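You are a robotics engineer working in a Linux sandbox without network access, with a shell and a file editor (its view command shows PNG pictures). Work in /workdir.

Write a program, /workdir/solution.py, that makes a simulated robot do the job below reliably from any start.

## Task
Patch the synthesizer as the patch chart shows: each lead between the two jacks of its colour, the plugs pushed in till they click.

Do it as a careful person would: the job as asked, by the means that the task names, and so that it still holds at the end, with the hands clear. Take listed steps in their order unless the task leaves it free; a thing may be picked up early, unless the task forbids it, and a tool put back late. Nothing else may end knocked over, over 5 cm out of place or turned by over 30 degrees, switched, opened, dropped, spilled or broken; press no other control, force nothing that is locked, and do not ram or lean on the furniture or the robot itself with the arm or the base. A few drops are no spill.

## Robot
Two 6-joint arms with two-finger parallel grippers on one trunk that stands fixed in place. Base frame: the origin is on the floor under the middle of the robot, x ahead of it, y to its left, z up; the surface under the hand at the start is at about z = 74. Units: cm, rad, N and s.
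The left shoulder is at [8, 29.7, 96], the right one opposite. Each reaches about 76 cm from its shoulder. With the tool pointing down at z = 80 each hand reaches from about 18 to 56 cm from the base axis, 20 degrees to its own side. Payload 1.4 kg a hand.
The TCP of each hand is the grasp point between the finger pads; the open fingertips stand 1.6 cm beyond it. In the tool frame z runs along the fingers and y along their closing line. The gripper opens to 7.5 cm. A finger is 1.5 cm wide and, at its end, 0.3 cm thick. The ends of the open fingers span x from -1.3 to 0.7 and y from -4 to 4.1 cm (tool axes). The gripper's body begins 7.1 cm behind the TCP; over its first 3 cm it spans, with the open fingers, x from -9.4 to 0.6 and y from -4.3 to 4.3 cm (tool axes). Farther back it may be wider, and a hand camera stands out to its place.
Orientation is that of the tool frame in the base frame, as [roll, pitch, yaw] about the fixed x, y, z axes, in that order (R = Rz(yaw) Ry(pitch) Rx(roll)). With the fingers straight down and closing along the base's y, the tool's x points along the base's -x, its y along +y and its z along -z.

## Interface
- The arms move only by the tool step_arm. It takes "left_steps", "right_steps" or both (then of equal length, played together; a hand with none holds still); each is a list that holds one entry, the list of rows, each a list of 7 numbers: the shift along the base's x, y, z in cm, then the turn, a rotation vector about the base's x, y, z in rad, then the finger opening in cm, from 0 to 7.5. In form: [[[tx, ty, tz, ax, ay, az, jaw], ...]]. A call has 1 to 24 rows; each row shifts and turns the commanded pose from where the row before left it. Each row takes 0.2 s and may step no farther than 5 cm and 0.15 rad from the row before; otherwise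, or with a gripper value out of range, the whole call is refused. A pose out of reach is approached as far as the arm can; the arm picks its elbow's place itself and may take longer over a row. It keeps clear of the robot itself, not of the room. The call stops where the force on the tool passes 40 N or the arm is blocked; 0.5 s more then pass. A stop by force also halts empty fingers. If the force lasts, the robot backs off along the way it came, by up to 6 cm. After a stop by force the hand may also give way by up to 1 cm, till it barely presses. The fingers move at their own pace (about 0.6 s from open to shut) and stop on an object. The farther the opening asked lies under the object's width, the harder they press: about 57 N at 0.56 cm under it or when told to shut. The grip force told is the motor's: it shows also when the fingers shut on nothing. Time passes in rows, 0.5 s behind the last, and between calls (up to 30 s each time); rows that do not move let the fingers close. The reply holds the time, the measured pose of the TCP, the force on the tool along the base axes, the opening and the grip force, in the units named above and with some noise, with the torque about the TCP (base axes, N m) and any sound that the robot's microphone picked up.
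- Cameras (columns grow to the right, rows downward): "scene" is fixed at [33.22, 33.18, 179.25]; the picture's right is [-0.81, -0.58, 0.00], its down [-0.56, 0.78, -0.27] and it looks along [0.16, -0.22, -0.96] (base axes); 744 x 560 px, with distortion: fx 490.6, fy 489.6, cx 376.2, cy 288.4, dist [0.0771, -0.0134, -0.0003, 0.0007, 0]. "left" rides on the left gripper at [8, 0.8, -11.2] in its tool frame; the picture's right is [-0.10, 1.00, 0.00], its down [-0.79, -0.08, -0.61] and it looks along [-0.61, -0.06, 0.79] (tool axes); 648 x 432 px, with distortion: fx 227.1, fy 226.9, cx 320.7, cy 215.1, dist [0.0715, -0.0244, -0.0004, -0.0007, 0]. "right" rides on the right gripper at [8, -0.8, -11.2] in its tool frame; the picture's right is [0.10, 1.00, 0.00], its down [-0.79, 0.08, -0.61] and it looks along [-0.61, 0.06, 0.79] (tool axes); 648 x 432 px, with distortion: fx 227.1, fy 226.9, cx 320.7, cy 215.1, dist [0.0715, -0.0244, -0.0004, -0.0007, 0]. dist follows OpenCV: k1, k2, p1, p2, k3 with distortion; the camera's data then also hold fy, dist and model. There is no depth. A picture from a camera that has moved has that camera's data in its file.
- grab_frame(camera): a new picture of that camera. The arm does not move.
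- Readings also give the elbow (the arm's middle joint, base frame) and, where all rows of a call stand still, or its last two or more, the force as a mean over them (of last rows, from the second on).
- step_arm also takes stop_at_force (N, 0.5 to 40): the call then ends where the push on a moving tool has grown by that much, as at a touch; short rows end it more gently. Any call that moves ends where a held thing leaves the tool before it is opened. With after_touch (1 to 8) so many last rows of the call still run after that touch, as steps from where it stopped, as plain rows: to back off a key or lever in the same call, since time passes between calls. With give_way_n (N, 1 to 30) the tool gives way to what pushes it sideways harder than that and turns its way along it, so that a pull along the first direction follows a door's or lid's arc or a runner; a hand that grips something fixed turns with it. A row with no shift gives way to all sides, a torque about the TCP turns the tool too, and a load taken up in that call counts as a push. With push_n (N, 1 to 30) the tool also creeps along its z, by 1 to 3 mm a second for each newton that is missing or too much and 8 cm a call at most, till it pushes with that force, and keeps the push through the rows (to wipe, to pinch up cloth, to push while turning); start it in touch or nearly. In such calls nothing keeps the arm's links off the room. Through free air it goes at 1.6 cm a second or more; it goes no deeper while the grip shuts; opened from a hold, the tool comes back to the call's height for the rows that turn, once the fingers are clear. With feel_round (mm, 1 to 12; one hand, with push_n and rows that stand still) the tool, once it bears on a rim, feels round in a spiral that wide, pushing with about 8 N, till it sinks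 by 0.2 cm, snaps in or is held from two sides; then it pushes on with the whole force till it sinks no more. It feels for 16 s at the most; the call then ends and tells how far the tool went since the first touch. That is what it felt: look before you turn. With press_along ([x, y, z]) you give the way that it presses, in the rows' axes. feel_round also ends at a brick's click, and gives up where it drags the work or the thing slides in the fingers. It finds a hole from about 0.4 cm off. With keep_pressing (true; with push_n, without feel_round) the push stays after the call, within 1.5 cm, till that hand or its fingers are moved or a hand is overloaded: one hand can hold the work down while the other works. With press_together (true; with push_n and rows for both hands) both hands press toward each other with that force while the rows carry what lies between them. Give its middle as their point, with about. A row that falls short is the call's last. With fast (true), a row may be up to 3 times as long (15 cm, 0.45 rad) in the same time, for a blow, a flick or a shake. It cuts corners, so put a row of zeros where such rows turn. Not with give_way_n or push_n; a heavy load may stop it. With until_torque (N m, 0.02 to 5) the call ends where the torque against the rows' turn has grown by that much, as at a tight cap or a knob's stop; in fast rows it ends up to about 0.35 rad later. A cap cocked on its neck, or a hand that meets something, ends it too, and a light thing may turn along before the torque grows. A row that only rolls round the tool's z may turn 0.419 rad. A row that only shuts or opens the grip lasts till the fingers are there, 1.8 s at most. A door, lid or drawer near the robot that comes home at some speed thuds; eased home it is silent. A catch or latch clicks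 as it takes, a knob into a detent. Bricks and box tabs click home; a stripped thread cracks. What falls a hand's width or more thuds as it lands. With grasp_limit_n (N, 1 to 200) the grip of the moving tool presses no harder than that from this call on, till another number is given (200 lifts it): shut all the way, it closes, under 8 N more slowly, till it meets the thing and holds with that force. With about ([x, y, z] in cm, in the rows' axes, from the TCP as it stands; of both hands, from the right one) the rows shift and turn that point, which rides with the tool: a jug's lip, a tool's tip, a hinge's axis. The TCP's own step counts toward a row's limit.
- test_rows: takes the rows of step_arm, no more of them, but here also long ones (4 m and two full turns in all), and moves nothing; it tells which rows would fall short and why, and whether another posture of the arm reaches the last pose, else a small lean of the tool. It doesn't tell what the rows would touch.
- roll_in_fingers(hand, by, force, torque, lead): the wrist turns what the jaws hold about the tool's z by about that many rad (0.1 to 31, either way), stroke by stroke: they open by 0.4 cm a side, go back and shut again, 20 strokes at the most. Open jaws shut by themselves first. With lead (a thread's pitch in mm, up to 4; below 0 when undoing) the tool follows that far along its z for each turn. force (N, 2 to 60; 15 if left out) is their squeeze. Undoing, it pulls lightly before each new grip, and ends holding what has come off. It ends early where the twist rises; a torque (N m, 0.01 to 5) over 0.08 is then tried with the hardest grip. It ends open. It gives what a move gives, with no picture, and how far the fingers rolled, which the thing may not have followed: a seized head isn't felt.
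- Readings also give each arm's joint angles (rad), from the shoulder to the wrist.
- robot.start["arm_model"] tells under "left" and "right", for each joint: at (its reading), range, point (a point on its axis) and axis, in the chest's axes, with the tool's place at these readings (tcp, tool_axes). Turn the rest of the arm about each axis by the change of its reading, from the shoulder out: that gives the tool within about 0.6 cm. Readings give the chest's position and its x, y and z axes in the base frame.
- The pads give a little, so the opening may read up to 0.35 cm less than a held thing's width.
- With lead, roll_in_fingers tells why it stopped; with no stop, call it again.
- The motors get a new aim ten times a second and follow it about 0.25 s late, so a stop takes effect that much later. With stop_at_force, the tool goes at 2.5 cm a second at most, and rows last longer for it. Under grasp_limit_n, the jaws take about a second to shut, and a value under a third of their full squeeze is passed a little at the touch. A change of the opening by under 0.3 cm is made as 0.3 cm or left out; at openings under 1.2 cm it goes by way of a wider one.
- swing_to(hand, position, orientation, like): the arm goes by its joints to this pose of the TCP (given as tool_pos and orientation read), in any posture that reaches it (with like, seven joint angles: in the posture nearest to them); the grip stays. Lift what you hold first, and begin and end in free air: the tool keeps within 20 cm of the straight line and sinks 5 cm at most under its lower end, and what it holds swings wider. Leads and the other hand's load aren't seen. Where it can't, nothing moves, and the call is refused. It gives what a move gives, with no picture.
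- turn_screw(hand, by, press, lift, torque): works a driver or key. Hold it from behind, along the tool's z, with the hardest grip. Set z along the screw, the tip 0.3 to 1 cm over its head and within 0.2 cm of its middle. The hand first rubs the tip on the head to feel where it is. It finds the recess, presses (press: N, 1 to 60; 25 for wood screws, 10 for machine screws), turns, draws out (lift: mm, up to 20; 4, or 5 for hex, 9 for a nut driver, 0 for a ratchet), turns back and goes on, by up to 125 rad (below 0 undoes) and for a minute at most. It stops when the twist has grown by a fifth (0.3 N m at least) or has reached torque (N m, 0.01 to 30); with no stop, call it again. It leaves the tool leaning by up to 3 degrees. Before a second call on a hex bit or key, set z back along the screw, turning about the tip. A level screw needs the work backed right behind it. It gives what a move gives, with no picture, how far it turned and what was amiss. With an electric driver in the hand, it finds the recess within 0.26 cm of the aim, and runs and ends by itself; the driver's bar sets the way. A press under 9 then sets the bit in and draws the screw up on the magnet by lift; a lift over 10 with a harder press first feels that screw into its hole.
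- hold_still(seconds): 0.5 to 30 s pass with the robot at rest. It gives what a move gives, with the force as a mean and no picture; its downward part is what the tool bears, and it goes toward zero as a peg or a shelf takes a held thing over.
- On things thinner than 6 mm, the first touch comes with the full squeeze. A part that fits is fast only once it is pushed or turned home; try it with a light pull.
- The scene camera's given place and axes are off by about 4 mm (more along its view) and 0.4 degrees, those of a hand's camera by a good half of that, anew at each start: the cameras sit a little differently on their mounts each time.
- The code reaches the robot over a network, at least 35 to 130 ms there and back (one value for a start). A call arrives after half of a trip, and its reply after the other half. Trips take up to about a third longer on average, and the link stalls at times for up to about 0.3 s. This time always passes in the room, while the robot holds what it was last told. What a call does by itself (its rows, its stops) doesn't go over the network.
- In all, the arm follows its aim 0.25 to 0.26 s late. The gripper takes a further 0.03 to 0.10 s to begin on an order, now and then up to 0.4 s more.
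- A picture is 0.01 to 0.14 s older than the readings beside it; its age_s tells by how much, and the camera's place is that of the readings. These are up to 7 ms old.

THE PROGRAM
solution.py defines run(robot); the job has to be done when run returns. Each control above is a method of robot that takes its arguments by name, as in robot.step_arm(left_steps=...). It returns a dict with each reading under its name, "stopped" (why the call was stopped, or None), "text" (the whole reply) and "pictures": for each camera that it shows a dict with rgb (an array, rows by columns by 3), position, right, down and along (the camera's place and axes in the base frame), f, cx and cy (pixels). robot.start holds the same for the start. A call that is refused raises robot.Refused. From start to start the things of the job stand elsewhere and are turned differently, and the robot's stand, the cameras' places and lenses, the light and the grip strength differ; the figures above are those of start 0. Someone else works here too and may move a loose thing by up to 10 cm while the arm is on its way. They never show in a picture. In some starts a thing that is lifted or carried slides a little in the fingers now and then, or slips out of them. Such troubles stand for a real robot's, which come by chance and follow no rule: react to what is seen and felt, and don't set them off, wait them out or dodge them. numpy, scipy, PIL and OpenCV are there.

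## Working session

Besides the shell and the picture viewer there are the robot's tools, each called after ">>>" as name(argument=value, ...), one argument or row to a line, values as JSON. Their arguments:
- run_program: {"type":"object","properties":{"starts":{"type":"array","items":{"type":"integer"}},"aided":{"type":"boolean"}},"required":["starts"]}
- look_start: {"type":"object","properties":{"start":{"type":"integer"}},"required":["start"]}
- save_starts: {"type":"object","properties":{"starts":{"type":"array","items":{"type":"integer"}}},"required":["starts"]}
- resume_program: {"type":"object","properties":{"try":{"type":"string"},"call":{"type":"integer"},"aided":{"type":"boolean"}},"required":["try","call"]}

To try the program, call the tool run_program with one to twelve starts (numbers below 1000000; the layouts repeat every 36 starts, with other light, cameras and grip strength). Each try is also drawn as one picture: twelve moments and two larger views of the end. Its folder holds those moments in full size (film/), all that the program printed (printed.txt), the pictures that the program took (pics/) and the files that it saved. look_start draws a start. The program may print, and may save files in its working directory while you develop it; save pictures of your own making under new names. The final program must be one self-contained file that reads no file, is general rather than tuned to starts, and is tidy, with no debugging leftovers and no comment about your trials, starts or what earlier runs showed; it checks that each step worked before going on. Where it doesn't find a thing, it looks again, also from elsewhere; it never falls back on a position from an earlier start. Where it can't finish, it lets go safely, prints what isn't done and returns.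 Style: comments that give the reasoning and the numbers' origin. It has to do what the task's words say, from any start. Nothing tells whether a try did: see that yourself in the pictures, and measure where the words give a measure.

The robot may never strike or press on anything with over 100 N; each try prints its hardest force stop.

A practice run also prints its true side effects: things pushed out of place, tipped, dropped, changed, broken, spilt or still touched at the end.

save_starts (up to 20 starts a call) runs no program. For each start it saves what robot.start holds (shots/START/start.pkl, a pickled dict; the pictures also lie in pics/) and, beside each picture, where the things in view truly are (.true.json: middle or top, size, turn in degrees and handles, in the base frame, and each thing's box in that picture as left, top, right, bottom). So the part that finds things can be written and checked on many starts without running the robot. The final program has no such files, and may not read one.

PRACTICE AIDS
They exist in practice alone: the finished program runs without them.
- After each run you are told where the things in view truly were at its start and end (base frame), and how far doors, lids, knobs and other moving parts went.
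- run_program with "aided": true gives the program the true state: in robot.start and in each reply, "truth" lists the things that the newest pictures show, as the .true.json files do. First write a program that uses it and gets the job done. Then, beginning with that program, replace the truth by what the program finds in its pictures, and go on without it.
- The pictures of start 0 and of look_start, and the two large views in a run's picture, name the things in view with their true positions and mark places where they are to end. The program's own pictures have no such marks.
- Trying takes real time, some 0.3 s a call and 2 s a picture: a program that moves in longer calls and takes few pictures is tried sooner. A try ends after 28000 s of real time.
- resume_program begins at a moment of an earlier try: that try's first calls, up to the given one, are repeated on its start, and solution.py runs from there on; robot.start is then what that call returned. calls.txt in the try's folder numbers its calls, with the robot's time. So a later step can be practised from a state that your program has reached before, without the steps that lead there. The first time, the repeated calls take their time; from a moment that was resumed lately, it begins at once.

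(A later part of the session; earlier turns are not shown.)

```bash
cd /workdir && cat src/h_job.py
```

```text
# ---------------------------------------------------------------- the job

ON_BARREL, ON_PIN = (1.05, 1.5), (0.25, 0.7)    # openings read with a barrel or a pin in the fingers
SURE = 0.88                                     # plugs rate 0.95 or more, look-alikes less than this
HELD = 0.85                                     # the same for a plug between fingers
# Where the tip is set down, outward and to the left of the jack's middle; the hole draws it in from 0.2 cm.
PECKS = [(0, 0), (0, 0), (-0.2, 0), (0.2, 0), (-0.1, 0.2), (-0.1, -0.2), (-0.4, 0), (0.4, 0)]
INWARD = 0.12    # the arm and the pads yield outward by this much as the tip bears down


def made_out(colour, rating):
    """For a plug that is known to be near. The white one has only its outline to go by."""
    return rating > (0.42 if colour == 'white' else 0.65)


def between(value, limits):
    return limits[0] < value < limits[1]


class Job:
    def __init__(self, rig):
        self.rig = rig
        self.hands = list(rig.hands.values())
        self.panel = self.face = self.chart = None
        self.patch = {}     # colour: its two jacks
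        self.seated = {}    # jack: the colour of the plug that has clicked into it
        self.searches = 0
        self.missed = []    # (hand, place) of the picks that have come to nothing
        self.troubles = 0   # failed tries at the present step
        self.doubted = False    # whether the plug to be pushed in has to be measured again
        self.misheld = False    # whether it has to be gripped anew
        self.blocked = []       # jacks at which a plug has stuck short of the click, once for each time

    def other(self, hand):
        return self.rig.hands[OTHER[hand.name]]

    def busy(self):
        return [hand for hand in self.hands if hand.hold]

    def spot(self, jack):
        return self.panel.at(jack_place(jack))

    def seated_of(self, colour):
        return [jack for jack in self.patch[colour] if jack in self.seated]

    def aside(self, hand, spot, out, height, lean):
        return beside(hand, spot, out, height, lean) if hand.hold else waiting(hand)

    def lean_for(self, hand, colour):
        return needed_lean(hand, [self.spot(jack) for jack in self.patch[colour]])

    def inserters(self, colour):
        """The hands that reach both jacks without leaning far, else the one that leans less."""
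        leans = {hand: self.lean_for(hand, colour) for hand in self.hands}
        return [hand for hand in self.hands if leans[hand] <= max(rad(33), min(leans.values()))]

    def release(self, hand, jaw):
        self.rig.grip(hand, jaw)
        hand.plug = hand.hold = None

    def check_holds(self):
        if any(hand.hold and hand.width < ON_PIN[0] for hand in self.hands):
            raise Trouble('a plug has slipped out of the fingers')

    def back_off(self, hand, distance):
        poses = [hand.aim.shifted(-share * distance * hand.aim.R[:, 2]) for share in (1, 0.8, 0.6, 0.4)]
        self.rig.go({hand: first_reachable(hand, poses, 0.02)}, speed=12)

    def follow_synthesizer(self, view):
        """Takes up the synthesizer's new place if it has been shifted. True if it is to be seen.
        One jack aside the rings would fit as well, so the fit is compared with a fresh search."""
        slack = (0.5, 0.02) if view.hand else (1., 0.005)
        guesses = [self.panel, search_panel(view)[1] or self.panel]
        fits = [fit_panel(view, guess, slack, self.face) for guess in guesses]
        counts = [len(fit[1]) if fit else 0 for fit in fits]
        best = int(counts[1] > counts[0] + 3)
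        if counts[best] >= 10 and np.ptp(fits[best][1][:, 1]) > 10:
            panel = laid_on(view, guesses[best], *fits[best][1:])
            shift = max(norm(panel.at(jack_place(jack)) - self.spot(jack)) for jack in GRID)
            log('synth', counts, round(shift, 2))
            if shift > (0.9 if view.hand else 0.4):
                self.panel = panel
        else:
            log('synth', counts)
        return counts[best] >= 6

    # ------------------------------------------------------------ the chart

    def read_patch(self):
        """A reading that lacks one of the leads' colours counts only if no other view does better."""
        readings = []
        for x, z, lean in ((-2, 28, 45), (-6, 30, 50), (2, 26, 55)):
            for hand in sorted(self.hands, key=lambda hand: -SIDE[hand.name] * self.panel.p[1]):
                pose = Pose(self.panel.p + [x, 0, z], tool(0, rad(lean)))
                if hand.leeway(pose) < 0.05:
                    continue
                self.rig.move({hand: pose}, speed=30, straight=False)
                view = self.rig.look(hand)
                park(self.rig)
                score, chart = search_chart(view, self.panel)
                patch = read_chart(view, chart) if score > 0.4 else None
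                if patch and len(patch) == len(HUES):
                    return patch, chart
                readings += [(patch, chart)] if patch else []
        if not readings:
            raise Trouble('the chart cannot be read')
        return max(readings, key=lambda reading: len(reading[0]))

    # ------------------------------------------------------------ picking a lead up

    def lying(self, view, colour, centre, size):
        found = lying_plugs(view, colour, centre, size, outlines(view, self.panel, self.chart))
        log('lying', colour, [(round(r, 2), p.middle) for r, p in found[:4]])
        return [plug for rating, plug in found if rating > SURE]

    def best_pick(self, plugs, hands, preferred):
        def room(points):
            return room_for(points, self.panel, self.chart, self.seated)

        def cost(plan):
            misses = sum(hand is plan[2] and norm(place - plan[3].middle) < 2 for hand, place in self.missed)
            return plan[0] + 1.5 * (plan[2] not in preferred) + 2 * misses

        plans = [(*plan_pick(hand, plug, room), hand, plug) for hand in hands for plug in plugs]
        plans = [plan for plan in plans if plan[1]]
        return min(plans, key=cost)[1:] if plans else None

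    def search_lead(self, colour):
        """A plan for picking the lead up, from the scene camera or else from the hands' cameras."""
        stands = [None] + [(hand, *at) for at in ((32, 24, 0), (42, 24, 18), (36, 6, 5)) for hand in self.hands]
        for k in range(len(stands)):
            stand = stands[(k + self.searches) % len(stands)]
            park(self.rig, *[hand for hand in self.hands if not stand or hand is not stand[0]])
            if stand:
                self.rig.go({stand[0]: lookout(*stand)}, speed=30, straight=False)
            view = self.rig.look(stand and stand[0])
            self.follow_synthesizer(view)
            plugs = self.lying(view, colour, np.array([46, self.panel.p[1]]), 90)
            plan = self.best_pick(plugs, self.hands, self.inserters(colour))
            if plan:
                self.searches += k + 1    # should this come to nothing, the next search begins elsewhere
                return plan
        raise Trouble('no plug is to be seen within reach')

    def pick(self, colour):
        """Takes a plug off the table, across its barrel, and lifts the lead clear."""
        rig = self.rig
        pose, hand, plug = self.search_lead(colour)
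        self.missed.append((hand, plug.middle))
        park(rig, self.other(hand))
        hand.jaw = PICK_JAW
        above = pose.shifted(-PICK_BACK * pose.R[:, 2])
        rig.go({hand: above}, straight=False, bows={hand: 12 * UP})
        for _ in range(4):
            plugs = self.lying(rig.look(hand), colour, plug.middle, 28)
            same = [seen for seen in plugs if norm(seen.middle - plug.middle) < 2]
            plan = self.best_pick(same, [hand], []) or self.best_pick(plugs, [hand], [])
            if not plan:
                raise Trouble('the plug is not where it was seen')
            pose, _, plug = plan
            change, above = above.to(pose.shifted(-PICK_BACK * pose.R[:, 2])), pose.shifted(-PICK_BACK * pose.R[:, 2])
            if norm(change[:3]) < 2.5 and norm(change[3:]) < 0.45:
                break
            rig.go({hand: above}, speed=12)
        near = pose.shifted(-2.5 * pose.R[:, 2])
        rig.go({hand: near}, speed=10)
        rig.settle(hand, near, 0.2)
        # Far out the arm's model is less true, so the fingertips are aimed to touch the table.
        deeper = np.clip((norm((pose.p - shoulder(hand.name))[:2]) - 48) / 20, 0, 0.7) + 0.2 * self.troubles
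        rig.go({hand: hand.aim.shifted(pose.p - hand.pose.p - deeper * UP)}, speed=4)
        rig.grip(hand, 0)
        log('picked', hand.width, hand.pose.local(plug.middle))
        if not between(hand.width, ON_BARREL):
            self.release(hand, PICK_JAW)
            raise Trouble('the fingers missed the barrel')
        hand.plug, hand.hold = flat(plug.under(hand.pose.inverse())), 'across'
        self.searches, self.missed = 0, []
        self.back_off(hand, 4)

    def lift(self, hand):
        """Straight up, till the free plug is above the patched cables."""
        heading = bearing(hand.name, hand.pose.p)
        out = np.clip(norm((hand.pose.p - shoulder(hand.name))[:2]), 36, 58)
        self.rig.go({hand: Pose(shoulder(hand.name) + out * level(heading) + 34 * UP, tool(heading, rad(95)))})

    # ------------------------------------------------------------ regripping in the air

    def locate(self, views, colour, guess, doubt, tries=5000):
        plug, rating = fit_plug([Sight(view, colour, guess.middle) for view in views], guess, doubt, tries)
        log('locate', round(rating, 2), plug.tip, plug.way)
        trace(views, [(plug, rating)] * len(views), guess)
        if not made_out(colour, rating):
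            raise Trouble('the hanging plug is not to be seen')
        return plug

    def await_rest(self, hand, colour, plug):
        """Waits till the hanging plug swings by no more than a millimetre or two; gives a picture of it."""
        for _ in range(4):
            views = []
            for _ in range(3):
                views.append(self.rig.look(hand))
                time.sleep(0.25)    # a swing takes about a second
            places = np.array([self.locate([view], colour, plug, doubts([1.2, 1.2, 0], [0, 0, 0]), 1500).middle
                               for view in views])
            swing = np.linalg.norm(places - places.mean(0), axis=1).max()
            log('swing', swing)
            if swing < 0.15:
                return views[-1]
            self.rig.wait(SWING_DECAY * np.log(swing / 0.1))
            if swing < 0.5:
                break
        return self.rig.look(hand)

    def catch(self, holder, colour):
        """The other hand catches the plug that hangs from the holder, by its pin."""
        rig, hand = self.rig, self.other(holder)
        # After a miss the holder turns and the catcher looks from another height.
        twist, lean = ((0, 84), (0.7, 100), (-0.7, 110))[self.troubles % 3]
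        pose = offering(holder, twist)
        plug = Plug(hanging(holder.plug.under(pose)) + 2.5 * UP, -UP)    # a kinked cable hangs higher
        headings = bearing(hand.name, plug.middle) + SIDE[hand.name] * np.array([0.25, -0.6])
        hand.jaw = 5
        if holder.pose.p[2] < 120:
            self.lift(holder)
        rig.go({holder: pose, hand: facing(hand, plug.middle, 27, headings[0], lean)}, gently=True)
        views = [rig.look(hand)]
        rig.go({hand: facing(hand, plug.middle, 27, headings[1], lean)}, straight=False)
        views.append(rig.look(hand))
        plug = self.locate(views, colour, plug, doubts([2.5, 2.5, 2], [0.35, 0.35, 0]), 20000)
        # Those views give the tilt. The arm's errors cancel only in views from near the grip.
        pose = plan_catch(hand, plug)
        stands = [pose * Pose(at, np.eye(3)) for at in CATCH_STANDS[hand.name]]
        rig.go({hand: stands[0]}, speed=15)
        views = [self.await_rest(hand, colour, plug)]
        rig.go({hand: stands[1]}, speed=10)
        views.append(rig.look(hand))
        seen = self.locate(views, colour, plug, doubts([0.8, 0.8, 0.6], [0.04, 0.04, 0.04]))
        log('moved', (seen.tip - plug.tip) @ pose.R, 'lean', np.degrees(angle(pose.R[:, 2], -UP)))
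        pose = pose.shifted(seen.tip - plug.tip)
        rig.go({hand: pose}, speed=6)
        rig.settle(hand, pose, 0.2)
        self.shut_on_pin(hand, seen)

    def shut_on_pin(self, hand, plug):
        held = flat(plug.under(hand.pose.inverse()))
        self.rig.grip(hand, 0)
        log('caught', hand.width)
        if not between(hand.width, ON_PIN):
            self.release(hand, 5)
            self.back_off(hand, 7)
            raise Trouble('the fingers missed the pin')
        hand.plug, hand.hold = held, 'pin'

    def passing_place(self, taker, colour):
        """High up, where the free plug hangs clear, or above the plug that is in its jack."""
        for spot in map(self.spot, self.seated_of(colour)):
            return np.array([max(spot[0], 39), spot[1], PANEL_Z + 23])
        return np.array([41, 3 * SIDE[taker.name], 125.])

    def let_go(self, hand, colour):
        """Lowers the hand's plug to where it will hang from the other hand, and lets it go there."""
        holder = self.other(hand)
        grip = barrel_grip(self.lean_for(hand, colour))
        giving = handover(hand, holder, self.passing_place(hand, colour), grip, holder.plug)[1]
        spot = hanging(holder.plug.under(giving)) + 4 * UP
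        heading = bearing(hand.name, spot)
        self.rig.go({holder: giving, hand: placed(tool(heading, rad(75)), hand.plug.middle, spot - level(heading))},
                    bows={hand: -13 * level(heading)})
        self.release(hand, 4)
        self.rig.go({hand: hand.aim.shifted(-9 * level(heading) + 2 * UP)})

    def take(self, hand, colour):
        """Takes the plug that the other hand holds by the pin: by its barrel, from behind."""
        rig, holder = self.rig, self.other(hand)
        grip = barrel_grip(self.lean_for(hand, colour))
        hand.jaw = 3.4
        for _ in range(3):
            pose, giving = handover(hand, holder, self.passing_place(hand, colour), grip, holder.plug)
            plug = holder.plug.under(giving)
            # From straight behind the cable hides the plug in part, so the first look is from the side.
            heading = np.arctan2(plug.way[1], plug.way[0]) + SIDE[hand.name] * rad(35)
            rig.go({hand: facing(hand, plug.middle, 23, heading)})
            if norm(holder.aim.to(giving)) > 0.1:
                rig.go({holder: giving}, speed=12)
            sights = [HeldSight(rig.look(hand), colour, plug.middle, (2.5, 8))]
            expected, plug = plug, self.offered(sights, holder)
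            if angle(plug.way, expected.way) < rad(16):
                break
            holder.plug = flat(plug.under(holder.pose.inverse()))
        side = pose.R[:, 1]
        pose = plug.frame(side) * grip.frame(Y).inverse()
< truncated lines 294-408 >
...lf, hand, spot):
        """Pushes a plug that is in the hole. The pin fits so closely that a tilt of 2 degrees
        wedges it, so the hand rocks it ever wider. True once it has clicked."""
        rig, start = self.rig, hand.pose.p
        for force, tilt in ((20, 0), (22, 3.5), (22, 6), (27, 6)):
            if not rig.clicked:
                rig.press(hand, force, rocking(hand, hand.drift.inverse().at(spot), rad(tilt)))
                log('push', force, tilt, (hand.pose.p - start).round(2))
            if rig.clicked or rig.stopped:
                break
            self.check_holds()
            if norm((hand.pose.p - start)[:2]) > 1:
                raise Trouble('the plug gives way in the fingers')
        return rig.clicked

    def ease_off(self, hand, jaw):
        self.rig.press(hand, 1, [hand.aim] * 4)
        self.rig.grip(hand, jaw)

    def push_anew(self, hand, spot):
        """A plug that is well in stands by itself. If it goes no farther, the fingertips may have
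        met the panel or a cable, or it is still wedged: the fingers take it anew and higher up."""
        rig = self.rig
        self.ease_off(hand, 2.2)
        pose = hand.pose.shifted(0.6 * UP)
        rig.go({hand: pose}, speed=3)
        rig.settle(hand, pose, 0.15)
        rig.grip(hand, 0)
        self.check_holds()
        log('pushed again')
        return self.push_home(hand, spot)

    def draw(self, hand, colour, tip):
        """The open fingers take a plug that stands in a jack, with its tip there, and draw it."""
        rig = self.rig
        self.panel_view(hand)
        plug = by_tip(hand.drift.inverse().at(tip), -UP)
        pose = upright(hand, barrel_grip(self.lean_for(hand, colour)), plug.tip)
        rig.go({hand: pose}, speed=4)
        rig.settle(hand, pose, 0.15)
        hand.plug, hand.hold = flat(plug.under(hand.pose.inverse()), hand.midline), 'barrel'
        rig.grip(hand, 0)
        log('drawn', hand.width, hand.plug.tip)
        self.check_holds()
        pivot = plug.tip + PIN_LENGTH * UP
        if not all(rig.send({hand: rocking(hand, pivot, rad(4), rise)}) for rise in (2.5, 3.5)):
            raise Trouble('the plug sticks in its jack')

    def stir(self, hand, spot):
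        """Sweeps cables away from the jack: the tip goes round it, just above the panel."""
        centre = hand.aim.shifted(spot - self.panel_view(hand).tool.at(hand.plug.tip))
        heights = np.r_[3, 2, 1, 0.5, [0.15] * 26, 1, 2, 3]
        angles = (-1) ** len(self.blocked) * 0.35 * np.arange(len(heights)) + 2 * len(self.blocked)
        log('stir')
        self.rig.send({hand: [centre.shifted(1.6 * level(a) + h * UP) for a, h in zip(angles, heights)]})

    def sound(self, hand, spot):
        """A picture, and how far below the spot it shows the held plug's tip to be."""
        view = self.panel_view(hand)
        return view, spot[2] - view.tool.at(hand.plug.tip)[2]

    def peck(self, hand, colour, jack):
        """Sets the tip down on the jack till it goes in. True once it has clicked.
        Each descent is long and straight, as friction makes the tip wander where a joint turns back."""
        rig, spot = self.rig, self.spot(jack)
        outward = rot_z(bearing(hand.name, spot))
        hand.drift, touched, cluttered, misses = SAME, False, jack in self.blocked, 0
        rig.clicked = False
        for _ in PECKS:
            target = spot + outward @ [PECKS[misses][0] - INWARD, PECKS[misses][1], 0]
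            above = upright(hand, hand.plug, hand.drift.inverse().at(target + 4 * UP))
            rig.go({hand: above}, speed=10)
            if cluttered:
                self.stir(hand, spot)
                rig.go({hand: above}, speed=5)
            for height in (2, 0.5):
                view = self.panel_view(hand)
                self.remeasure(hand, colour, view, touched)
                error = target + height * UP - view.tool.at(hand.plug.tip)
                rig.go({hand: hand.aim.shifted(error)}, speed=5)
            rig.press(hand, 10, [hand.aim] * 7)
            self.check_holds()
            view, depth = self.sound(hand, spot)
            log('PECK', misses, (view.tool.at(hand.plug.tip) - spot) @ outward)
            # On the panel the tip's height is known to 0.45 cm.
            if depth > 0.5 or rig.clicked:
                if self.push_home(hand, spot):
                    log('PECK snap')
                    return True
                view, depth = self.sound(hand, spot)
                log('PECK stalled', depth, gaping(view, spot))
            if depth > 1.2:
                if gaping(view, spot) > 0.6:
                    raise Trouble('the plug has shifted in the fingers')
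                if self.push_anew(hand, spot):
                    return True
                # What keeps it out then is a cable under the barrel, 0.3 cm thick.
                self.ease_off(hand, 2.2)
                if rig.clicked:
                    return True
                self.blocked.append(jack)
                self.draw(hand, colour, spot - min(depth, PIN_LENGTH - 0.3) * UP)
                touched, cluttered, misses = False, True, 0
            else:
                # The tip lies on the panel, which tells what the camera can't: how far off it is.
                ray = view.tool.at(hand.plug.tip) - view.pose.p
                shift = np.clip(depth, -0.45, 0.45) * ray / ray[2]
                hand.plug = Plug(hand.plug.middle + shift @ view.tool.R, hand.plug.way)
                touched, cluttered, misses = True, misses == 3, misses + 1
        return False

    def insert(self, hand, colour):
        rig, helper = self.rig, self.other(hand)
        jack = max((jack for jack in self.patch[colour] if jack not in self.seated),
                   key=lambda jack: norm(self.spot(jack) - shoulder(hand.name)))
        spot, heading = self.spot(jack), bearing(hand.name, self.spot(jack))
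        if hand.pose.p[2] > 115 and helper.hold:
            rig.go({hand: Pose(spot + 45 * UP - 4 * level(heading), tool(heading, rad(80))),
                    helper: beside(helper, spot, 8, 106, 70)})
            rig.go({hand: placed(tool(heading, rad(45)), hand.plug.tip, spot + 19 * UP),
                    helper: beside(helper, spot, 12, 92, 35)})
        elif self.doubted:
            self.inspect(hand, colour, spot)
        rig.go({hand: upright(hand, hand.plug, spot + 9 * UP), helper: self.aside(helper, spot, 16, 87.5, 10)})
        view = rig.look(hand)
        if not (self.follow_synthesizer(view) or self.follow_synthesizer(rig.look())):
            raise Trouble('the jacks are not to be seen')
        if norm(self.spot(jack) - spot) > 2:
            return
        self.remeasure(hand, colour, view)
        self.doubted = True
        if not self.peck(hand, colour, jack):
            raise (BadGrip if self.troubles else Trouble)(f'the plug does not click into {jack_name(jack)}')
        self.seated[jack], self.doubted = colour, False
        self.ease_off(hand, 2.8)
        hand.plug = hand.hold = None
        # Up till the cable is out from between the fingers.
        clear = [hand.aim.shifted(16 * UP - back * level(heading)) for back in (0, 3, 6, 9)]
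        rig.go({hand: first_reachable(hand, clear)}, speed=10)

    def check_seated(self, colour):
        """After a pop, strikes from the list the plugs that have come out. While one hand holds a
        lead, the other looks only for that lead's first plug."""
        rig, free = self.rig, [hand for hand in self.hands if not hand.hold]
        jacks = list(self.seated) if len(free) == 2 else self.seated_of(colour)
        if not (free and jacks):
            return
        middle, views = np.mean([self.spot(jack) for jack in jacks], 0), []
        for hand in free:
            other = self.other(hand)
            if other.hold:
                rig.go({other: beside(other, middle, 15, 94, 20)})
            else:
                park(rig, other)
            for pose in filter(None, (viewpoint(hand, middle, SIDE[hand.name] * twist, lean, 35)
                                      for twist, lean in ((0.3, 15), (0, 40), (-0.7, 30)))):
                rig.move({hand: pose}, straight=False, bows={hand: 4 * UP})
                self.follow_synthesizer(rig.look(hand))
                views.append(self.panel_view(hand))
        doubt = {jack: max((gaping(view, self.spot(jack)) for view in views), default=0)
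                 - max((standing(view, self.seated[jack], self.spot(jack)) for view in views), default=0)
                 for jack in jacks}
        log('doubts', {jack: round(doubt[jack], 1) for jack in jacks})
        # Cables may hide an empty jack, so for each pop the most doubtful one counts as empty.
        heard = rig.pops if len(free) == 2 else 0
        for rank, jack in enumerate(sorted(jacks, key=doubt.get, reverse=True)):
            if doubt[jack] > (-0.1 if rank < heard else 0.5):
                print(f'the {self.seated.pop(jack)} plug has come out of {jack_name(jack)}')
                rig.pops = max(rig.pops - 1, 0)
        if len(free) == 2:
            rig.pops = 0

    def unplug(self, colour):
        """Draws a lead's first plug again: its second one can be caught only while it hangs."""
        rig, hand, jack = self.rig, self.inserters(colour)[0], self.seated_of(colour)[0]
        grip, tip = barrel_grip(self.lean_for(hand, colour)), self.spot(jack) - PIN_LENGTH * UP
        park(rig, self.other(hand))
        hand.jaw, hand.drift, pops = 3, SAME, rig.pops
        rig.go({hand: upright(hand, grip, tip + 20 * UP)}, straight=False, bows={hand: 8 * UP})
        rig.go({hand: upright(hand, grip, tip + 6 * UP)})
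        self.draw(hand, colour, tip)
        del self.seated[jack]
        rig.pops = pops

    # ------------------------------------------------------------ one lead

    def step(self, colour):
        """Does what comes next for this lead, going by what the hands hold."""
        self.check_holds()
        holds = {hand.hold: hand for hand in self.hands}
        busy = self.busy()
        first_in = self.seated_of(colour)
        inserters = self.inserters(colour)
        if not busy:
            (self.unplug if first_in else self.pick)(colour)
        elif 'barrel' in holds and first_in and self.misheld:
            self.take_back(holds['barrel'], colour)
        elif 'barrel' in holds and (first_in or 'pin' in holds):
            self.insert(holds['barrel'], colour)
        elif len(busy) == 2:
            self.let_go(holds.get('across') or inserters[0], colour)
        elif 'pin' in holds and (first_in or holds[None] in inserters):
            self.take(holds[None], colour)
        else:
            self.catch(busy[0], colour)

    def recover(self):
        """Finds out what the hands still hold and takes them clear of the work."""
        rig = self.rig
        rig.wait(1)
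        for hand in self.hands:
            if not (hand.hold and hand.width > ON_PIN[0]):
                self.release(hand, max(hand.jaw, 3))
            pose = hand.pose.shifted(np.clip(93 - hand.pose.p[2], 0, 9) * UP)
            if hand.pose.p[2] < 92 and hand.leeway(pose) > 0.02:
                rig.move({hand: pose}, speed=8)

    def put_down(self, colour):
        """Lets one plug go: to hang from the other hand, to lie by the plug that is in, or on the table."""
        rig = self.rig
        hand = min(self.busy(), key=lambda hand: hand.hold == 'pin')
        spots = [self.spot(jack) for jack in self.seated_of(colour)]
        try:
            if self.other(hand).hold:
                return self.let_go(hand, colour)
            park(rig, self.other(hand))
            if spots:
                rig.go({hand: beside(hand, spots[0], 13, 92, 10)})
            else:
                spot = self.panel.at([0, SIDE[hand.name] * (HALF + 8), TABLE - PANEL_Z])
                for lean, height in ((60, 40), (15, 7)):
                    R = tool(bearing(hand.name, spot), rad(lean))
                    rig.go({hand: placed(R, hand.plug.middle, spot + height * UP)}, speed=10)
        except Trouble as trouble:
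            print(f'{colour} lead: {trouble}')
        self.release(hand, 5)
        park(rig, hand)

    def is_patched(self, colour):
        return len(self.seated_of(colour)) == 2

    def patch_lead(self, colour):
        """Steps on till the lead is in. A step that fails thrice is undone: a second plug goes back
        to the other hand, any other is let go."""
        self.troubles = total = 0
        checked = 0
        while not self.is_patched(colour):
            try:
                mark(self, colour)
                if self.rig.pops > checked:
                    self.check_seated(colour)
                checked = self.rig.pops
                self.step(colour)
                self.troubles = 0
            except Trouble as trouble:
                print(f'{colour} lead: {trouble}')
                self.troubles, total = self.troubles + 1, total + 1
                self.recover()
                if total > 8:
                    return
                if self.busy() and (self.troubles > 2 or isinstance(trouble, BadGrip)):
                    self.troubles = 0
                    if self.seated_of(colour) and self.busy()[0].hold == 'barrel' and not self.misheld:
                        self.misheld = True
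                    else:
                        self.put_down(colour)

    # ------------------------------------------------------------ the whole patch

    def open_leads(self):
        """Near rows first, so that no cable has sunk over a jack that is still to be used."""
        left = [colour for colour in self.patch if not self.is_patched(colour)]
        return sorted(left, key=lambda colour: (-sum(row for _, row in self.patch[colour]), colour == 'white'))

    def prepare(self):
        for last in (False, False, True):
            try:
                self.panel, self.face = survey(self.rig)
                self.patch, self.chart = self.read_patch()
                return
            except Trouble as trouble:
                if last:
                    raise
                print(f'{trouble}; looking again')

    def patch_all(self):
        tries = dict.fromkeys(self.patch, 0)
        while self.open_leads():
            colour = min(self.open_leads(), key=tries.get)
            tries[colour] += 1
            if tries[colour] > 3:
                return
            self.patch_lead(colour)
            while self.busy():
                self.put_down(colour)
            if self.rig.pops:
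                self.check_seated(None)


def run(robot):
    job = Job(Rig(robot))
    try:
        job.prepare()
        job.patch_all()
    except (Trouble, robot.Refused) as trouble:
        print(f'stopped: {trouble}')
    park(job.rig)
    if not job.patch:
        print('not done: no lead is patched')
    for colour in job.open_leads():
        print(f'not done: the {colour} lead,', ' to '.join(jack_name(jack) for jack in job.patch[colour]))
```

```bash
cd /workdir && cat src/e_rig.py src/g_plan.py harness.py seg.sh
```

```text
# ---------------------------------------------------------------- the robot

class Trouble(Exception):
    """A step did not work; the caller sorts things out and tries again."""


class BadGrip(Trouble):
    """Trying again is no use till the plug has been gripped anew."""


class Hand:
    def __init__(self, name, start):
        self.name = name
        self.offsets = np.zeros(6)    # true joint angles minus those read
        self.read(start)
        self.command = self.reading
        self.jaw = 7.5
        self.given_mount = self.reading.inverse() * View(start['pictures'][name]).pose
        self.mount = self.given_mount
        self.drift = SAME             # what is left of the pose's error, as last seen on the panel
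        self.middles = []             # the y at which its camera has seen plugs between the pads
        self.views = []               # its camera's last pictures of the held plug, in the tool frame
        self.plug = None              # the held plug, in the tool frame
        self.hold = None              # how it is held: 'across', 'pin' or 'barrel'

    def read(self, reply):
        n = self.name
        self.reading = Pose(reply[n + '_tool_pos'],
                            Rotation.from_euler('xyz', reply[n + '_orientation']).as_matrix())
        self.width = reply[n + '_grip_width']
        self.force = np.array(reply.get(n + '_mean force', reply[n + '_ft_force']), float)

    def true(self, reading):
        return forward(self.name, joints(self.name, reading) + self.offsets)[0]

    def angles(self, pose, within_limits=False):
        q = joints(self.name, pose) - self.offsets
        return np.clip(q, LIMITS[:, 0] + 0.02, LIMITS[:, 1] - 0.02) if within_limits else q

    def leeway(self, pose):
        return leeway(self.angles(pose))

    @property
    def pose(self):
        return self.true(self.reading)

    @property
    def midline(self):
        return np.median(self.middles or [0.])

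    @property
    def aim(self):
        return self.true(self.command)


def pace(rows, gently):
    """Each row's share of a way, less at the start and the stop."""
    t = (np.arange(rows) + .5) / rows
    speed = np.sin(np.pi * t) ** 2 if gently else np.minimum(1, 4.5 * np.minimum(t, 1 - t))
    return speed / speed.sum()


class Rig:
    """Moves the hands by their true poses and takes pictures with their true camera poses."""

    def __init__(self, robot):
        self.robot = robot
        self.hands = {name: Hand(name, robot.start) for name in SIDE}
        self.scene_pose = View(robot.start['pictures']['scene']).pose
        self.grey = dict.fromkeys(robot.start['pictures'], (0., 0.1))    # each camera's white balance
        self.clicked = False    # whether a click has been heard since this was last cleared
        self.pops = 0           # plugs that have been heard to come out and are not yet accounted for

    def note(self, reply):
        for hand in self.hands.values():
            hand.read(reply)
        heard = str(reply.get('heard', ''))
        self.clicked |= 'snap' in heard
        self.pops += 'pop' in heard
        self.short = any('out of reach' in key for key in reply)
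        self.stopped = reply['stopped']
        return reply

    def send(self, paths, **options):
        """Plays true poses, one a row, for one or both hands. True if all rows were played."""
        count = len(next(iter(paths.values())))
        for first in range(0, count, 24):
            steps = {}
            for hand, path in paths.items():
                rows = []
                for pose in path[first:first + 24]:
                    command = forward(hand.name, hand.angles(pose, True))[0]
                    step = hand.command.to(command)
                    step *= min(1, 4.95 / max(norm(step[:3]), 1e-9), 0.148 / max(norm(step[3:]), 1e-9))
                    hand.command = hand.command.nudged(step)
                    rows.append([*map(float, step), float(hand.jaw)])
                steps[hand.name + '_steps'] = [rows]
            self.note(self.robot.step_arm(**steps, **options))
            cut = bool(self.stopped or self.short)
            for hand in paths:
                if cut or norm(hand.command.p - hand.reading.p) > 1.5 and 'push_n' not in options:
                    hand.command = hand.reading
            if cut:
                return False
        return True

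    def move(self, goals, speed=20., straight=True, gently=False, bows=None, **options):
        """Goes to the goals {hand: pose} at a mean speed in cm/s, on straight lines or by the joints,
        bowed aside by bows {hand: shift}. Gently, each call starts and stops smoothly and lasts
        three swings of a hanging plug."""
        ways = {hand: self.way(hand, hand.aim, goal, straight, (bows or {}).get(hand, np.zeros(3)))
                for hand, goal in goals.items()}
        peak, rows = 2. if gently else 1.3, 1
        for way in ways.values():
            poses = [way(t) for t in np.linspace(0, 1, 9)]
            steps = np.array([a.to(b) for a, b in zip(poses, poses[1:])])
            length, swing = 8 * np.linalg.norm(steps.reshape(-1, 2, 3), axis=2).max(0)
            rows = max(rows, int(np.ceil(max(length / (0.2 * speed), peak * length / 4.8, peak * swing / 0.14))))
        calls = -(-rows // 24)
        rows = max(-(-rows // calls), 18 if gently else 1)
        shares = np.cumsum(pace(rows, gently))
        return all(self.send({hand: [way((k + t) / calls) for t in shares] for hand, way in ways.items()},
                             **options) for k in range(calls))

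    def go(self, goals, **options):
        if not self.move(goals, **options):
            raise Trouble(f'a move fell short ({self.stopped or "out of reach"})')

    @staticmethod
    def way(hand, start, goal, straight, bow):
        """The pose at each share of the way: on a line where the arm can follow it, else by the joints."""
        if hand.leeway(goal) < 0.01:
            raise Trouble(f'the {hand.name} hand cannot reach {np.round(goal.p)}')
        step = start.to(goal)
        a, b = joints(hand.name, start), joints(hand.name, goal)

        def line(t):
            return start.nudged(step * t).shifted(4 * t * (1 - t) * bow)

        def arc(t):
            # Raised by the shoulder alone, the other joints stay within their ranges.
            q, hump = a + (b - a) * t, 4 * t * (1 - t) * bow
            q[1] -= hump[2] / max(norm((forward(hand.name, q)[0].p - shoulder(hand.name))[:2]), 35)
            return forward(hand.name, q)[0].shifted(hump * [1, 1, 0])

        if straight and all(hand.leeway(line(t)) > 0.01 for t in np.linspace(0.1, 0.9, 9)):
            return line
        return arc

    def settle(self, hand, goal, within=0.12, tries=2):
        """Friction leaves the hand short of its aim: aims beyond by what is missing."""
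        for _ in range(tries):
            error = hand.pose.to(goal)
            if norm(error[:3]) < within:
                break
            self.send({hand: [hand.aim.nudged(0.8 * error)]})

    def grip(self, hand, jaw):
        hand.jaw, hand.views = jaw, []
        self.send({hand: [hand.aim] * 2})

    def press(self, hand, force, poses):
        """Pushes straight down all through the poses. The robot then leaves its aim below the
        hand, by 1 cm for 15 N."""
        hand.views = []
        self.send({hand: poses}, push_n=force, press_along=[0, 0, -1])
        if not self.stopped:
            hand.command = hand.command.shifted((hand.reading.p[2] - hand.command.p[2] - force / 15) * UP)

    def wait(self, seconds):
        self.note(self.robot.hold_still(seconds=float(np.clip(seconds, 0.5, 30))))

    def look(self, hand=None):
        name = hand.name if hand else 'scene'
        view = View(self.robot.grab_frame(camera=name)['pictures'][name])
        view.grey = self.grey[name]
        if hand is None:
            return view.moved(self.scene_pose)
        view.hand, view.jaw = hand, hand.width
        view.reading = view.pose * hand.given_mount.inverse()
        view.tool = hand.true(view.reading)
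        return view.moved(view.tool * hand.mount)


# ---------------------------------------------------------------- grips and places
# A lying plug can only be gripped across, and so it can't be pushed in between its neighbours.
# The hands therefore regrip in the air: while one lets a plug hang by the cable, the other catches
# it by the pin and holds it out, and the first takes it by the barrel, from behind.

Y = np.array([0., 1., 0.])
STATION_X, STATION_Y, STATION_Z = 45., 10., 117.    # a hanging plug's middle, in both arms' reach
CABLE, CABLE_BEND = 27.5, 1.2                       # as measured on hanging leads
SWING_DECAY = 8.                                    # s for a swing to shrink to 1/e
# Two places in the catching pose's frame for a close stereo pair: aside, and on the way in.
CATCH_STANDS = {name: np.array([[-3, 8. * side, -6], [-3, 0, -6]]) for name, side in SIDE.items()}


def by_tip(tip, way):
    return Plug(np.asarray(tip) - TO_MIDDLE * unit(way), way)


def pin_grip(slant=rad(27)):
    """The pin's end between the pads; slanted, the barrel stands clear of the widening fingers."""
    return by_tip([0.1, 0, -0.1], [np.cos(slant), 0, -np.sin(slant)])


def barrel_grip(lean):
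    """The barrel's middle in the fingertips, which then end half a centimetre above the panel.
    At a lean of 25 degrees the hand is equally narrow before and behind the upright plug."""
    way = np.array([np.sin(lean), 0, np.cos(lean)])
    return by_tip([0.05, 0, 1.3] + 3.97 * way, way)


def flat(plug, midline=0.):
    """A plug in the tool frame as the shut pads must hold it: midway between them."""
    return Plug(plug.middle * (1 - Y) + midline * Y, plug.way * (1 - Y))


def pivot_doubts(plug, axes):
    """A plug that is held by its pin may have been swivelled by its cable, about the fingers' y."""
    doubt, swivel = doubts([0.5, 0.35, 0.5], [0, 0.04, 0], axes, axes), 0.35 * np.cross(axes[:, 1], plug.way)
    doubt[:, 3] = np.r_[-4 * swivel, swivel]
    return doubt


def hanging(plug):
    """Where the other plug's middle hangs when this one is held."""
    rise = np.arcsin(np.clip(-plug.way[2], -1, 1))
    drop = CABLE - CABLE_BEND * (rise + np.pi / 2 + np.cos(rise)) + 2.7
    return plug.cable_end - 2. * plug.way * [1, 1, 0] - drop * UP


def first_reachable(hand, poses, leeway=0.06):
    return next((pose for pose in poses if hand.leeway(pose) > leeway), None) or max(poses, key=hand.leeway)


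def offering(hand, twist):
    """The pose in which the hand lets the free plug hang at the station. A cable that would leave
    the held plug upward could fall to any side, so the hand then rolls it toward the middle."""
    poses = []
    for nearer in (0, 3, 6):
        spot = np.array([STATION_X - nearer, STATION_Y * SIDE[hand.name], STATION_Z - nearer / 2])
        for share in (1, 0.7, 0.4, 0):
            R = tool(bearing(hand.name, spot) + share * twist, rad(112))
            if hand.hold != 'barrel' and hand.plug.way[0] > 0:
                R = R @ rot_z(SIDE[hand.name] * rad(90))
            poses.append(Pose(spot - hanging(hand.plug.under(Pose(np.zeros(3), R))), R))
    return first_reachable(hand, poses)


def facing(hand, point, distance, heading, lean=84):
    """The hand's camera looks at the point past the fingers: nearly level, so that the wall is
    behind it, or from higher up where the wrist cannot bend so far."""
    camera = hand.mount.p + distance * unit([-0.2, 0, 1])
    return first_reachable(hand, [placed(tool(heading, rad(less)), camera, point) for less in range(lean, 20, -6)])


def plan_catch(hand, plug):
    """The pose that takes a hanging plug by its pin. A bent cable may tilt the plug by 50 degrees;
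    the hand follows by its roll, and comes from a side where it need not lean far."""
    plans = []
    for slant in range(2, 43, 5):
        for aside in range(-75, 76, 15):
            side = level(bearing(hand.name, plug.middle) + rad(90 + aside))
            pose = plug.frame(side) * pin_grip(rad(slant)).frame(Y).inverse()
            lean = np.degrees(angle(pose.R[:, 2], -UP))
            if min(hand.leeway(pose * Pose(at, np.eye(3))) for at in (np.zeros(3), *CATCH_STANDS[hand.name])) > 0.08:
                plans.append((((slant - 27) / 10) ** 2 + (aside / 40) ** 2 + ((lean - 105) / 30) ** 2, pose))
    if not plans:
        raise Trouble('the plug hangs out of reach')
    return min(plans, key=lambda plan: plan[0])[1]


def handover(taker, holder, place, grip, held):
    """Poses of both hands for passing the holder's plug to the taker near a place. The hands are
    level and some 120 degrees apart, where their fingers clear each other by about 1 cm; they
    are farther apart if the cable has swivelled the plug."""
    def room(hand, pose):
        return min(hand.leeway(pose), hand.leeway(pose.shifted(-6 * pose.R[:, 2])))

    more = max(0, np.arcsin(-held.way[2]) - rad(35))
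    plans = []
    for out, inward in ((0, 0), (2, 2), (4, 4), (-4, 4), (-6, 8)):
        for swing in rad([0, 12, -12, 24, -24]):
            spot = place + [out, -inward * np.clip(place[1] / 15, -1, 1), 0]
            ahead = (bearing('left', spot) + bearing('right', spot)) / 2 + swing
            taking = Pose(spot, tool(ahead - SIDE[taker.name] * (rad(60) + more / 2), rad(80) + more / 3))
            frame = grip.under(taking).frame(taking.R[:, 1])
            poses = [frame * Pose(np.zeros(3), rot_z(a)) * held.frame(Y).inverse() for a in rad(np.arange(0, 360, 3))]
            poses = sorted((pose for pose in poses if pose.R[:, 2] @ taking.R[:, 1] * SIDE[holder.name] < 0),
                           key=lambda pose: abs(pose.R[2, 2]))
            for giving in poses[:1 + int(30 * more):3]:
                plans.append((min(room(taker, taking), room(holder, giving)), taking, giving))
                if plans[-1][0] > 0.12:
                    return taking, giving
    return max(plans, key=lambda plan: plan[0])[1:]


def beside(hand, point, out, height, lean):
    """Where a hand holds the second plug while the other works at the point: the cable's end lies
    `out` cm aside and a little behind, at that height. Slack cable that lay higher or farther ahead
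    could drape itself over the working hand, which would then draw the plug again as it leaves."""
    body, plans = hand_points(0.6), []
    for aside in range(50, 141, 10):
        away = bearing(OTHER[hand.name], point) + SIDE[hand.name] * rad(aside)
        end = np.r_[(point + out * level(away))[:2], height]
        for skew in range(0, 91, 15):
            for more in (0, 15, -15, 30, -30):
                R = tool(away + SIDE[hand.name] * rad(skew + 180), rad(max(lean + more, 5)))
                pose = placed(R, hand.plug.cable_end, end)
                if hand.leeway(pose) > 0.08 and box_distance(pose.at(body), [0, -30, 0], [6, 30, 200]) > 7:
                    plans.append((((aside - 100) / 20) ** 2 + (skew / 35) ** 2 + (more / 25) ** 2, pose))
    if not plans:
        raise Trouble('there is no room for the second plug')
    return min(plans, key=lambda plan: plan[0])[1]


def waiting(hand):
    """Where an empty hand is out of the other's way."""
    return Pose([36, 34 * SIDE[hand.name], 108], tool(0, rad(45)))


def upright(hand, plug, tip, heading=None):
    """The pose that stands the held plug upright with its tip there; at the end of the arm's
    reach the plug may lean a little."""
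    heading = bearing(hand.name, tip) if heading is None else heading
    lean = np.arctan2(plug.way[0], plug.way[2])
    return first_reachable(hand, [placed(tool(heading, lean + rad(more)), plug.tip, tip) for more in range(16)], 0.2)


def rocking(hand, pivot, tilt, rise=0.):
    """Poses that rock the hand once round about a point and end as upright as they began."""
    aim, local = hand.aim, hand.pose.local(pivot)
    tilts = [tilt * level(a) for a in np.arange(9) * np.pi / 4] + [np.zeros(3)] * 2
    return [placed(turn(t) @ aim.R, local, aim.at(local) + h * UP)
            for t, h in zip(tilts, np.linspace(0, rise, len(tilts)))]


def needed_lean(hand, points):
    """The least lean from 25 degrees on at which the hand reaches 5 cm above all these jacks."""
    for lean in rad(np.arange(25, 60)):
        if all(hand.leeway(placed(tool(bearing(hand.name, p), lean), barrel_grip(lean).tip, p + 5 * UP)) > 0.35
               for p in points):
            break
    return lean


def hand_points(jaw):
    """Points on the gripper's outside, in the tool frame: fingers, plate, motor and camera."""
    corners = [finger_corners(jaw, side) for side in (1, -1)]
    fingers = [c[:4] + (c[4:] - c[:4]) * t for c in corners for t in (0, 0.15, 0.3, 0.5, 0.75, 1)]
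    plate = [[x, y, -8.6] for x in (0.6, -4.4, -9.4) for y in (-4.3, 0, 4.3)]
    motor = [[-4.4 + 3.3 * np.cos(a), 3.3 * np.sin(a), z] for a in np.arange(6) for z in (-13, -19)]
    camera = [[x, y, z] for x in (4, 7.2, 10.2) for y in (-2, 2) for z in (-10.6, -13.6)]
    return np.vstack(fingers + [plate, motor, camera])


def box_distance(points, low, high):
    return np.linalg.norm(np.maximum(np.maximum(low - points, points - high), 0), axis=-1).min()


def room_for(points, panel, chart, seated):
    """How far the points are from the synthesizer with its knobs and plugs, from the chart and
    from the foot of the robot's mast."""
    local = panel.local(points)
    return min([box_distance(local, [NEAR, -HALF, -6], [FAR, HALF, 0]),
                box_distance(local, [8.5, -13, 0], [FAR, 13, 2.5]),
                box_distance(chart.local(points), [0, -CARD_HALF, -12], [CARD_TOP, CARD_HALF, 0.5]),
                np.linalg.norm(points[:, :2], axis=1).min() - 9]
               + [box_distance(local - jack_place(jack), [-1, -1, 0], [1, 1, 6]) for jack in seated])


def pick_choices():
    """(cost, skew, lean, its direction from the bearing), cheapest first. A skew between the fingers
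    and the plug turns the plug as they shut; a lean gives reach, at about 4 mm a degree."""
    leans = [(0, 0)] + [(lean, aside) for lean in range(5, 46, 5) for aside in (0, -30, 30, -60, 60)]
    return sorted((((skew / 22) ** 2 + (lean / 20) ** 2, rad(skew), rad(lean), rad(aside))
                   for skew in range(-40, 41, 10) for lean, aside in leans), key=lambda choice: choice[0])


PICK_CHOICES = pick_choices()
PICK_JAW, PICK_BACK = 2.8, 8.


def plan_pick(hand, plug, room):
    """The best grip across a lying plug's barrel: cost and pose; room(points) tells their clearance.
    Where none leaves 1.2 cm, it is the one that leaves most."""
    points, tight = hand_points(PICK_JAW), (np.inf, None)
    along = np.arctan2(plug.way[1], plug.way[0])
    for cost, skew, lean, aside in PICK_CHOICES:
        for flip in (np.pi, 0):
            R = turn(np.cross(level(bearing(hand.name, plug.middle) + aside), UP) * lean) @ tool(along + flip + skew, 0)
            pose = placed(R, [0, 0, 1.05], plug.middle)
            # The lowest fingertip comes down to the surface that the plug lies on, no farther.
            under = plug.middle[2] - BARREL_RADIUS - pose.at(hand_points(1.4))[:, 2].min()
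            pose = pose.shifted(R[:, 2] * min(under, 0.1) / R[2, 2] * (under > 0))
            if min(hand.leeway(pose), hand.leeway(pose.shifted(-PICK_BACK * R[:, 2]))) < 0.1:
                continue
            body = pose.at(points)
            clearance = room(body) if body[points[:, 2] < -2, 2].min() > TABLE + 1.5 else 0
            if clearance > 1.2:
                return cost, pose
            if clearance > 0.5:
                tight = min(tight, (cost + 10 + 15 * (1.2 - clearance), pose), key=lambda plan: plan[0])
    return tight


# ---- development harness
import sys,os,pickle,types,traceback
np.set_printoptions(precision=2,suppress=True,linewidth=170)
_m=types.ModuleType('core'); _m.__dict__.update(globals()); sys.modules['core']=_m
for _c in (Pose,View,Hand,Rig,Plug,Job): _c.__module__='core'
T0=time.time()
class Wrap:
    def __init__(s,robot):
        s.r=robot; s.start=robot.start; s.Refused=robot.Refused; s.n=0; s.t=0; sys.stdout=open('log.txt','w',buffering=1)
    def __getattr__(s,name):
        def f(**kw):
            r=getattr(s.r,name)(**kw); s.n+=1
            if 't' in r:
                s.t=r['t']
                ex={k[:40]:str(v)[:130] for k,v in r.items() if not any(k.endswith(e) for e in ['tool_pos','orientation','ft_force','wrist_torque','grip_width','grasp_force','joint angles','elbow',"tool's z of",'mean force']) and k not in ('text','t','pictures','truth','chest position','chest axes','stops so far') and v is not None}
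                hs=[h for h in ('left','right') if h+'_steps' in kw] or ['left','right']
                print(f"  #{s.n} {r['t']}",*[f"{h[0]}:{r[h+'_tool_pos']} F{r[h+'_ft_force']} w{r[h+'_grip_width']}" for h in hs],{k:v for k,v in kw.items() if 'steps' not in k} or '',ex or '')
            else: print(f'  #{s.n}',name,kw,r.get('heard',''))
            return r
        return f
class Stop(Exception): pass
def say(*a): print(*a,file=sys.__stdout__); print(*a)
_run=run
def run(robot):
    global mark,trace
    robot=Wrap(robot); jobs=[]; count=[0]; os.makedirs('z',exist_ok=True); os.makedirs('st',exist_ok=True)
    def trace(views,fits,guess):
        for v,(p,r) in zip(views,fits):
            half,k=45,2.5; c=np.clip(v.pixel(p.middle+p.way*0.9),half,np.array(v.rgb.shape[1::-1])-half).astype(int)-half
            im=cv2.resize(v.rgb[c[1]:c[1]+2*half,c[0]:c[0]+2*half],None,fx=k,fy=k,interpolation=cv2.INTER_CUBIC)
            s=object.__new__(Sight); s.view=v
            for u in (RIM@s.anchors(p.middle[None],p.way[None]))[0]: cv2.circle(im,tuple(int(round(x)) for x in np.clip(((u-c+.5)*k-.5)*16,-9999,99999)),14,(0,255,255),-1,cv2.LINE_AA,4)
            cv2.putText(im,f'#{robot.n} {v.hand.name[0] if v.hand else "s"} {r:.2f}',(3,12),0,0.42,(255,255,0),1); count[0]+=1
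            cv2.imwrite(f'z/{robot.n:04d}_{count[0]:03d}.jpg',im[...,::-1])
    def dump(job,name):
        r=job.rig.robot; job.rig.robot=None
        try: pickle.dump((robot.n,job),open(f'st/{robot.n}.pkl','wb'))
        except Exception as e: print('nodump',e)
        job.rig.robot=r; print('STATE',name,robot.n,[(h.name,h.hold) for h in job.hands],'t',robot.t,'real',round(time.time()-T0))
    def mark(job,c):
        jobs[:]=[job]; dump(job,c)
        if time.time()-T0>5600: raise Stop('time')
    try:
        try: _run(robot)
        except Stop as e: say('gave up',e)
        if jobs:
            job=jobs[0]; n=len(job.seated); dump(job,'end')
            if not job.busy(): job.check_seated(None); park(job.rig)
            job.rig.look(); say('done',robot.t,round(time.time()-T0),n,len(job.seated))
    except Exception: print(traceback.format_exc()); say('CRASH',traceback.format_exc()[-200:])
#!/bin/bash
# seg.sh run.start from to
awk -v a=$2 -v b=$3 '/^  #/{n=substr($1,2)+0} n>=a&&n<=b' runs/${1/./_start}/log.txt | sed -E "s/ F\[[^]]*\]//g; s/, 'press_along': \[0, 0, -1\]//; s/  +/ /g; s/grab_frame \{'camera': '(.)[a-z]*'\}/pic \1/" | cut -c1-${4:-170}
```

```bash
cd /workdir && sed -n 290,412p src/h_job.py
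```

```text
                break
            holder.plug = flat(plug.under(holder.pose.inverse()))
        side = pose.R[:, 1]
        pose = plug.frame(side) * grip.frame(Y).inverse()
        # The cable often bends aside. Fingers that came from behind would fold it in beside the
        # barrel; from above they press it down and out of the grip.
        rig.go({hand: pose.shifted(-4.5 * pose.R[:, 0])}, speed=12, bows={hand: -2 * pose.R[:, 0]})
        sights.append(HeldSight(rig.look(hand), colour, plug.middle, (2.5, 8)))
        plug = self.offered(sights, holder)
        pose = plug.frame(side) * grip.frame(Y).inverse()
        rig.go({hand: pose}, speed=5)
        rig.settle(hand, pose, 0.12)
        held = flat(plug.under(hand.pose.inverse()), hand.midline)
        rig.grip(hand, 0)
        log('taken', hand.width, held.tip, held.way, grip.tip)
        if not between(hand.width, ON_BARREL):
            self.release(hand, 3.4)
            self.back_off(hand, 6)
            raise Trouble('the fingers missed the barrel')
        hand.plug, hand.hold, self.doubted, self.misheld = held, 'barrel', False, False
        self.release(holder, 3)
        self.back_off(holder, 8)

    def offered(self, sights, holder):
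        """The plug in the holder's fingers; if it isn't where it was, the cable has swivelled it."""
        fits = []
        for held in [holder.plug] + [pin_grip(rad(slant)) for slant in (27, 55)]:
            guess = held.under(holder.pose)
            fits.append(fit_plug(sights, guess, pivot_doubts(guess, holder.pose.R), 8000))
            if fits[-1][1] > 1:
                break
        plug, rating = max(fits, key=lambda fit: fit[1])
        log('in holder', round(rating, 2), len(fits), holder.pose.local(plug.middle), holder.plug.middle, plug.way @ holder.pose.R, holder.plug.way)
        trace([sights[-1].view], [(plug, rating)], guess)
        if rating < HELD:
            raise Trouble('the offered plug is not to be seen')
        return plug

    def remeasure(self, hand, colour, view, touched=False):
        """Corrects the held plug's place by the hand's own camera, which cannot tell its
        distance. Once the tip has touched the panel its height is known, and that is kept."""
        view, plug = view.moved(hand.mount), hand.plug
        hand.views = hand.views[-2:] + [view]
        # A second plug is often hidden by its own cable; the white one is too like the rings.
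        if self.other(hand).hold and colour != 'white':
            seen, rating = fit_plug([HeldSight(view, colour, plug.middle, (0, 4.2))], plug,
                                    doubts([0.3, 0.15, 0], [0, 0, 0], ray_axes(view, plug.middle)), 500)
            if rating > 0.7:
                hand.middles.append(seen.middle[1])
            log('midline', round(rating, 2), seen.middle[1].round(2), hand.midline.round(2))
        plug = flat(plug, hand.midline)
        ahead = np.cross(Y, unit(plug.tip - view.pose.p))
        along = np.cross(Y, plug.way) if touched else ahead
        hand.plug = Plug(plug.middle + end_shift(hand.views, colour, plug) * along / (along @ ahead), plug.way)

    def show(self, hand, colour, spot):
        """Holds the plug out above the spot; the other hand's camera looks at it from the side.
        Gives that picture, and the pose in which the other hand could take the pin."""
        rig, helper = self.rig, self.other(hand)
        place = np.array([max(spot[0], 39), spot[1], PANEL_Z + 23])
        pose, pin_pose = handover(hand, helper, place, hand.plug, pin_grip())
        rig.go({hand: pose, helper: self.aside(helper, spot, 13, 97, 35)})
        plug = hand.plug.under(pose)
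        heading = np.arctan2(plug.way[1], plug.way[0]) + SIDE[hand.name] * rad(100)
        rig.go({helper: facing(helper, plug.tip, 24, heading)})
        return rig.look(helper), pin_pose

    def shown(self, hand, colour, views):
        """The plug that the hand holds by the barrel, fitted to pictures from two sides."""
        guess, axes = hand.plug.under(hand.pose), hand.pose.R
        plug, rating = fit_plug([HeldSight(view, colour, guess.middle, (0, 3.8)) for view in views], guess,
                                doubts([0.5, 0.2, 0.5], [0.2, 0.02, 0.2], axes, axes))
        trace(views, [(plug, rating)] * len(views), guess)
        log('inspected', round(rating, 2), hand.pose.local(plug.tip), hand.plug.tip, plug.way @ axes, hand.plug.way)
        return plug if made_out(colour, rating) else guess

    def inspect(self, hand, colour, spot):
        """Measures the held plug with both hands' cameras."""
        rig, helper = self.rig, self.other(hand)
        plug = self.shown(hand, colour, [self.show(hand, colour, spot)[0], rig.look(hand)])
        hand.plug, hand.views = flat(plug.under(hand.pose.inverse()), hand.midline), []
        rig.go({helper: self.aside(helper, spot, 13, 97, 35)})
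        self.check_grip(hand, colour)

    def check_grip(self, hand, colour):
        grip = barrel_grip(self.lean_for(hand, colour))
        if angle(hand.plug.way, grip.way) > rad(17):
            raise BadGrip('the plug has swivelled in the fingers')

    def take_back(self, holder, colour):
        """The other hand takes a second plug by its pin again, so that it can be gripped anew."""
        rig, hand = self.rig, self.other(holder)
        hand.jaw = 3.4
        view, pose = self.show(holder, colour, self.spot(self.seated_of(colour)[0]))
        rig.go({hand: pose * Pose([0, 0, -7], np.eye(3))}, speed=12, bows={hand: -3 * pose.R[:, 2]})
        plug = self.shown(holder, colour, [view, rig.look(hand)])
        pose = plug.frame(pose.R[:, 1]) * pin_grip().frame(Y).inverse()
        rig.go({hand: pose}, speed=5)
        rig.settle(hand, pose, 0.15)
        self.shut_on_pin(hand, plug)
        self.release(holder, 3.4)
        # Up and back, so that the cable sinks out from between the fingers.
        rig.go({holder: first_reachable(holder, [holder.aim * Pose([-up, 0, -4], np.eye(3)) for up in (5, 3, 1)])},
               speed=8)

    # ------------------------------------------------------------ plugging in

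    def panel_view(self, hand):
        """A picture of the hand's camera, its pose set right by the jacks in view."""
        view = self.rig.look(hand)
        seen = fit_panel(view, self.panel, (0.5, 0.02), self.face)
        if seen:
            hand.drift = seen[0].pose * view.pose.inverse()
        log('drift', len(seen[1]) if seen else 'no panel', hand.drift.at(hand.pose.p) - hand.pose.p)
        view = view.moved(hand.drift * view.pose)
        view.tool = hand.drift * view.tool
        return view

    def push_home(self, hand, spot):
        """Pushes a plug that is in the hole. The pin fits so closely that a tilt of 2 degrees
        wedges it, so the hand rocks it ever wider. True once it has clicked."""
        rig, start = self.rig, hand.pose.p
        for force, tilt in ((20, 0), (22, 3.5), (22, 6), (27, 6)):
```

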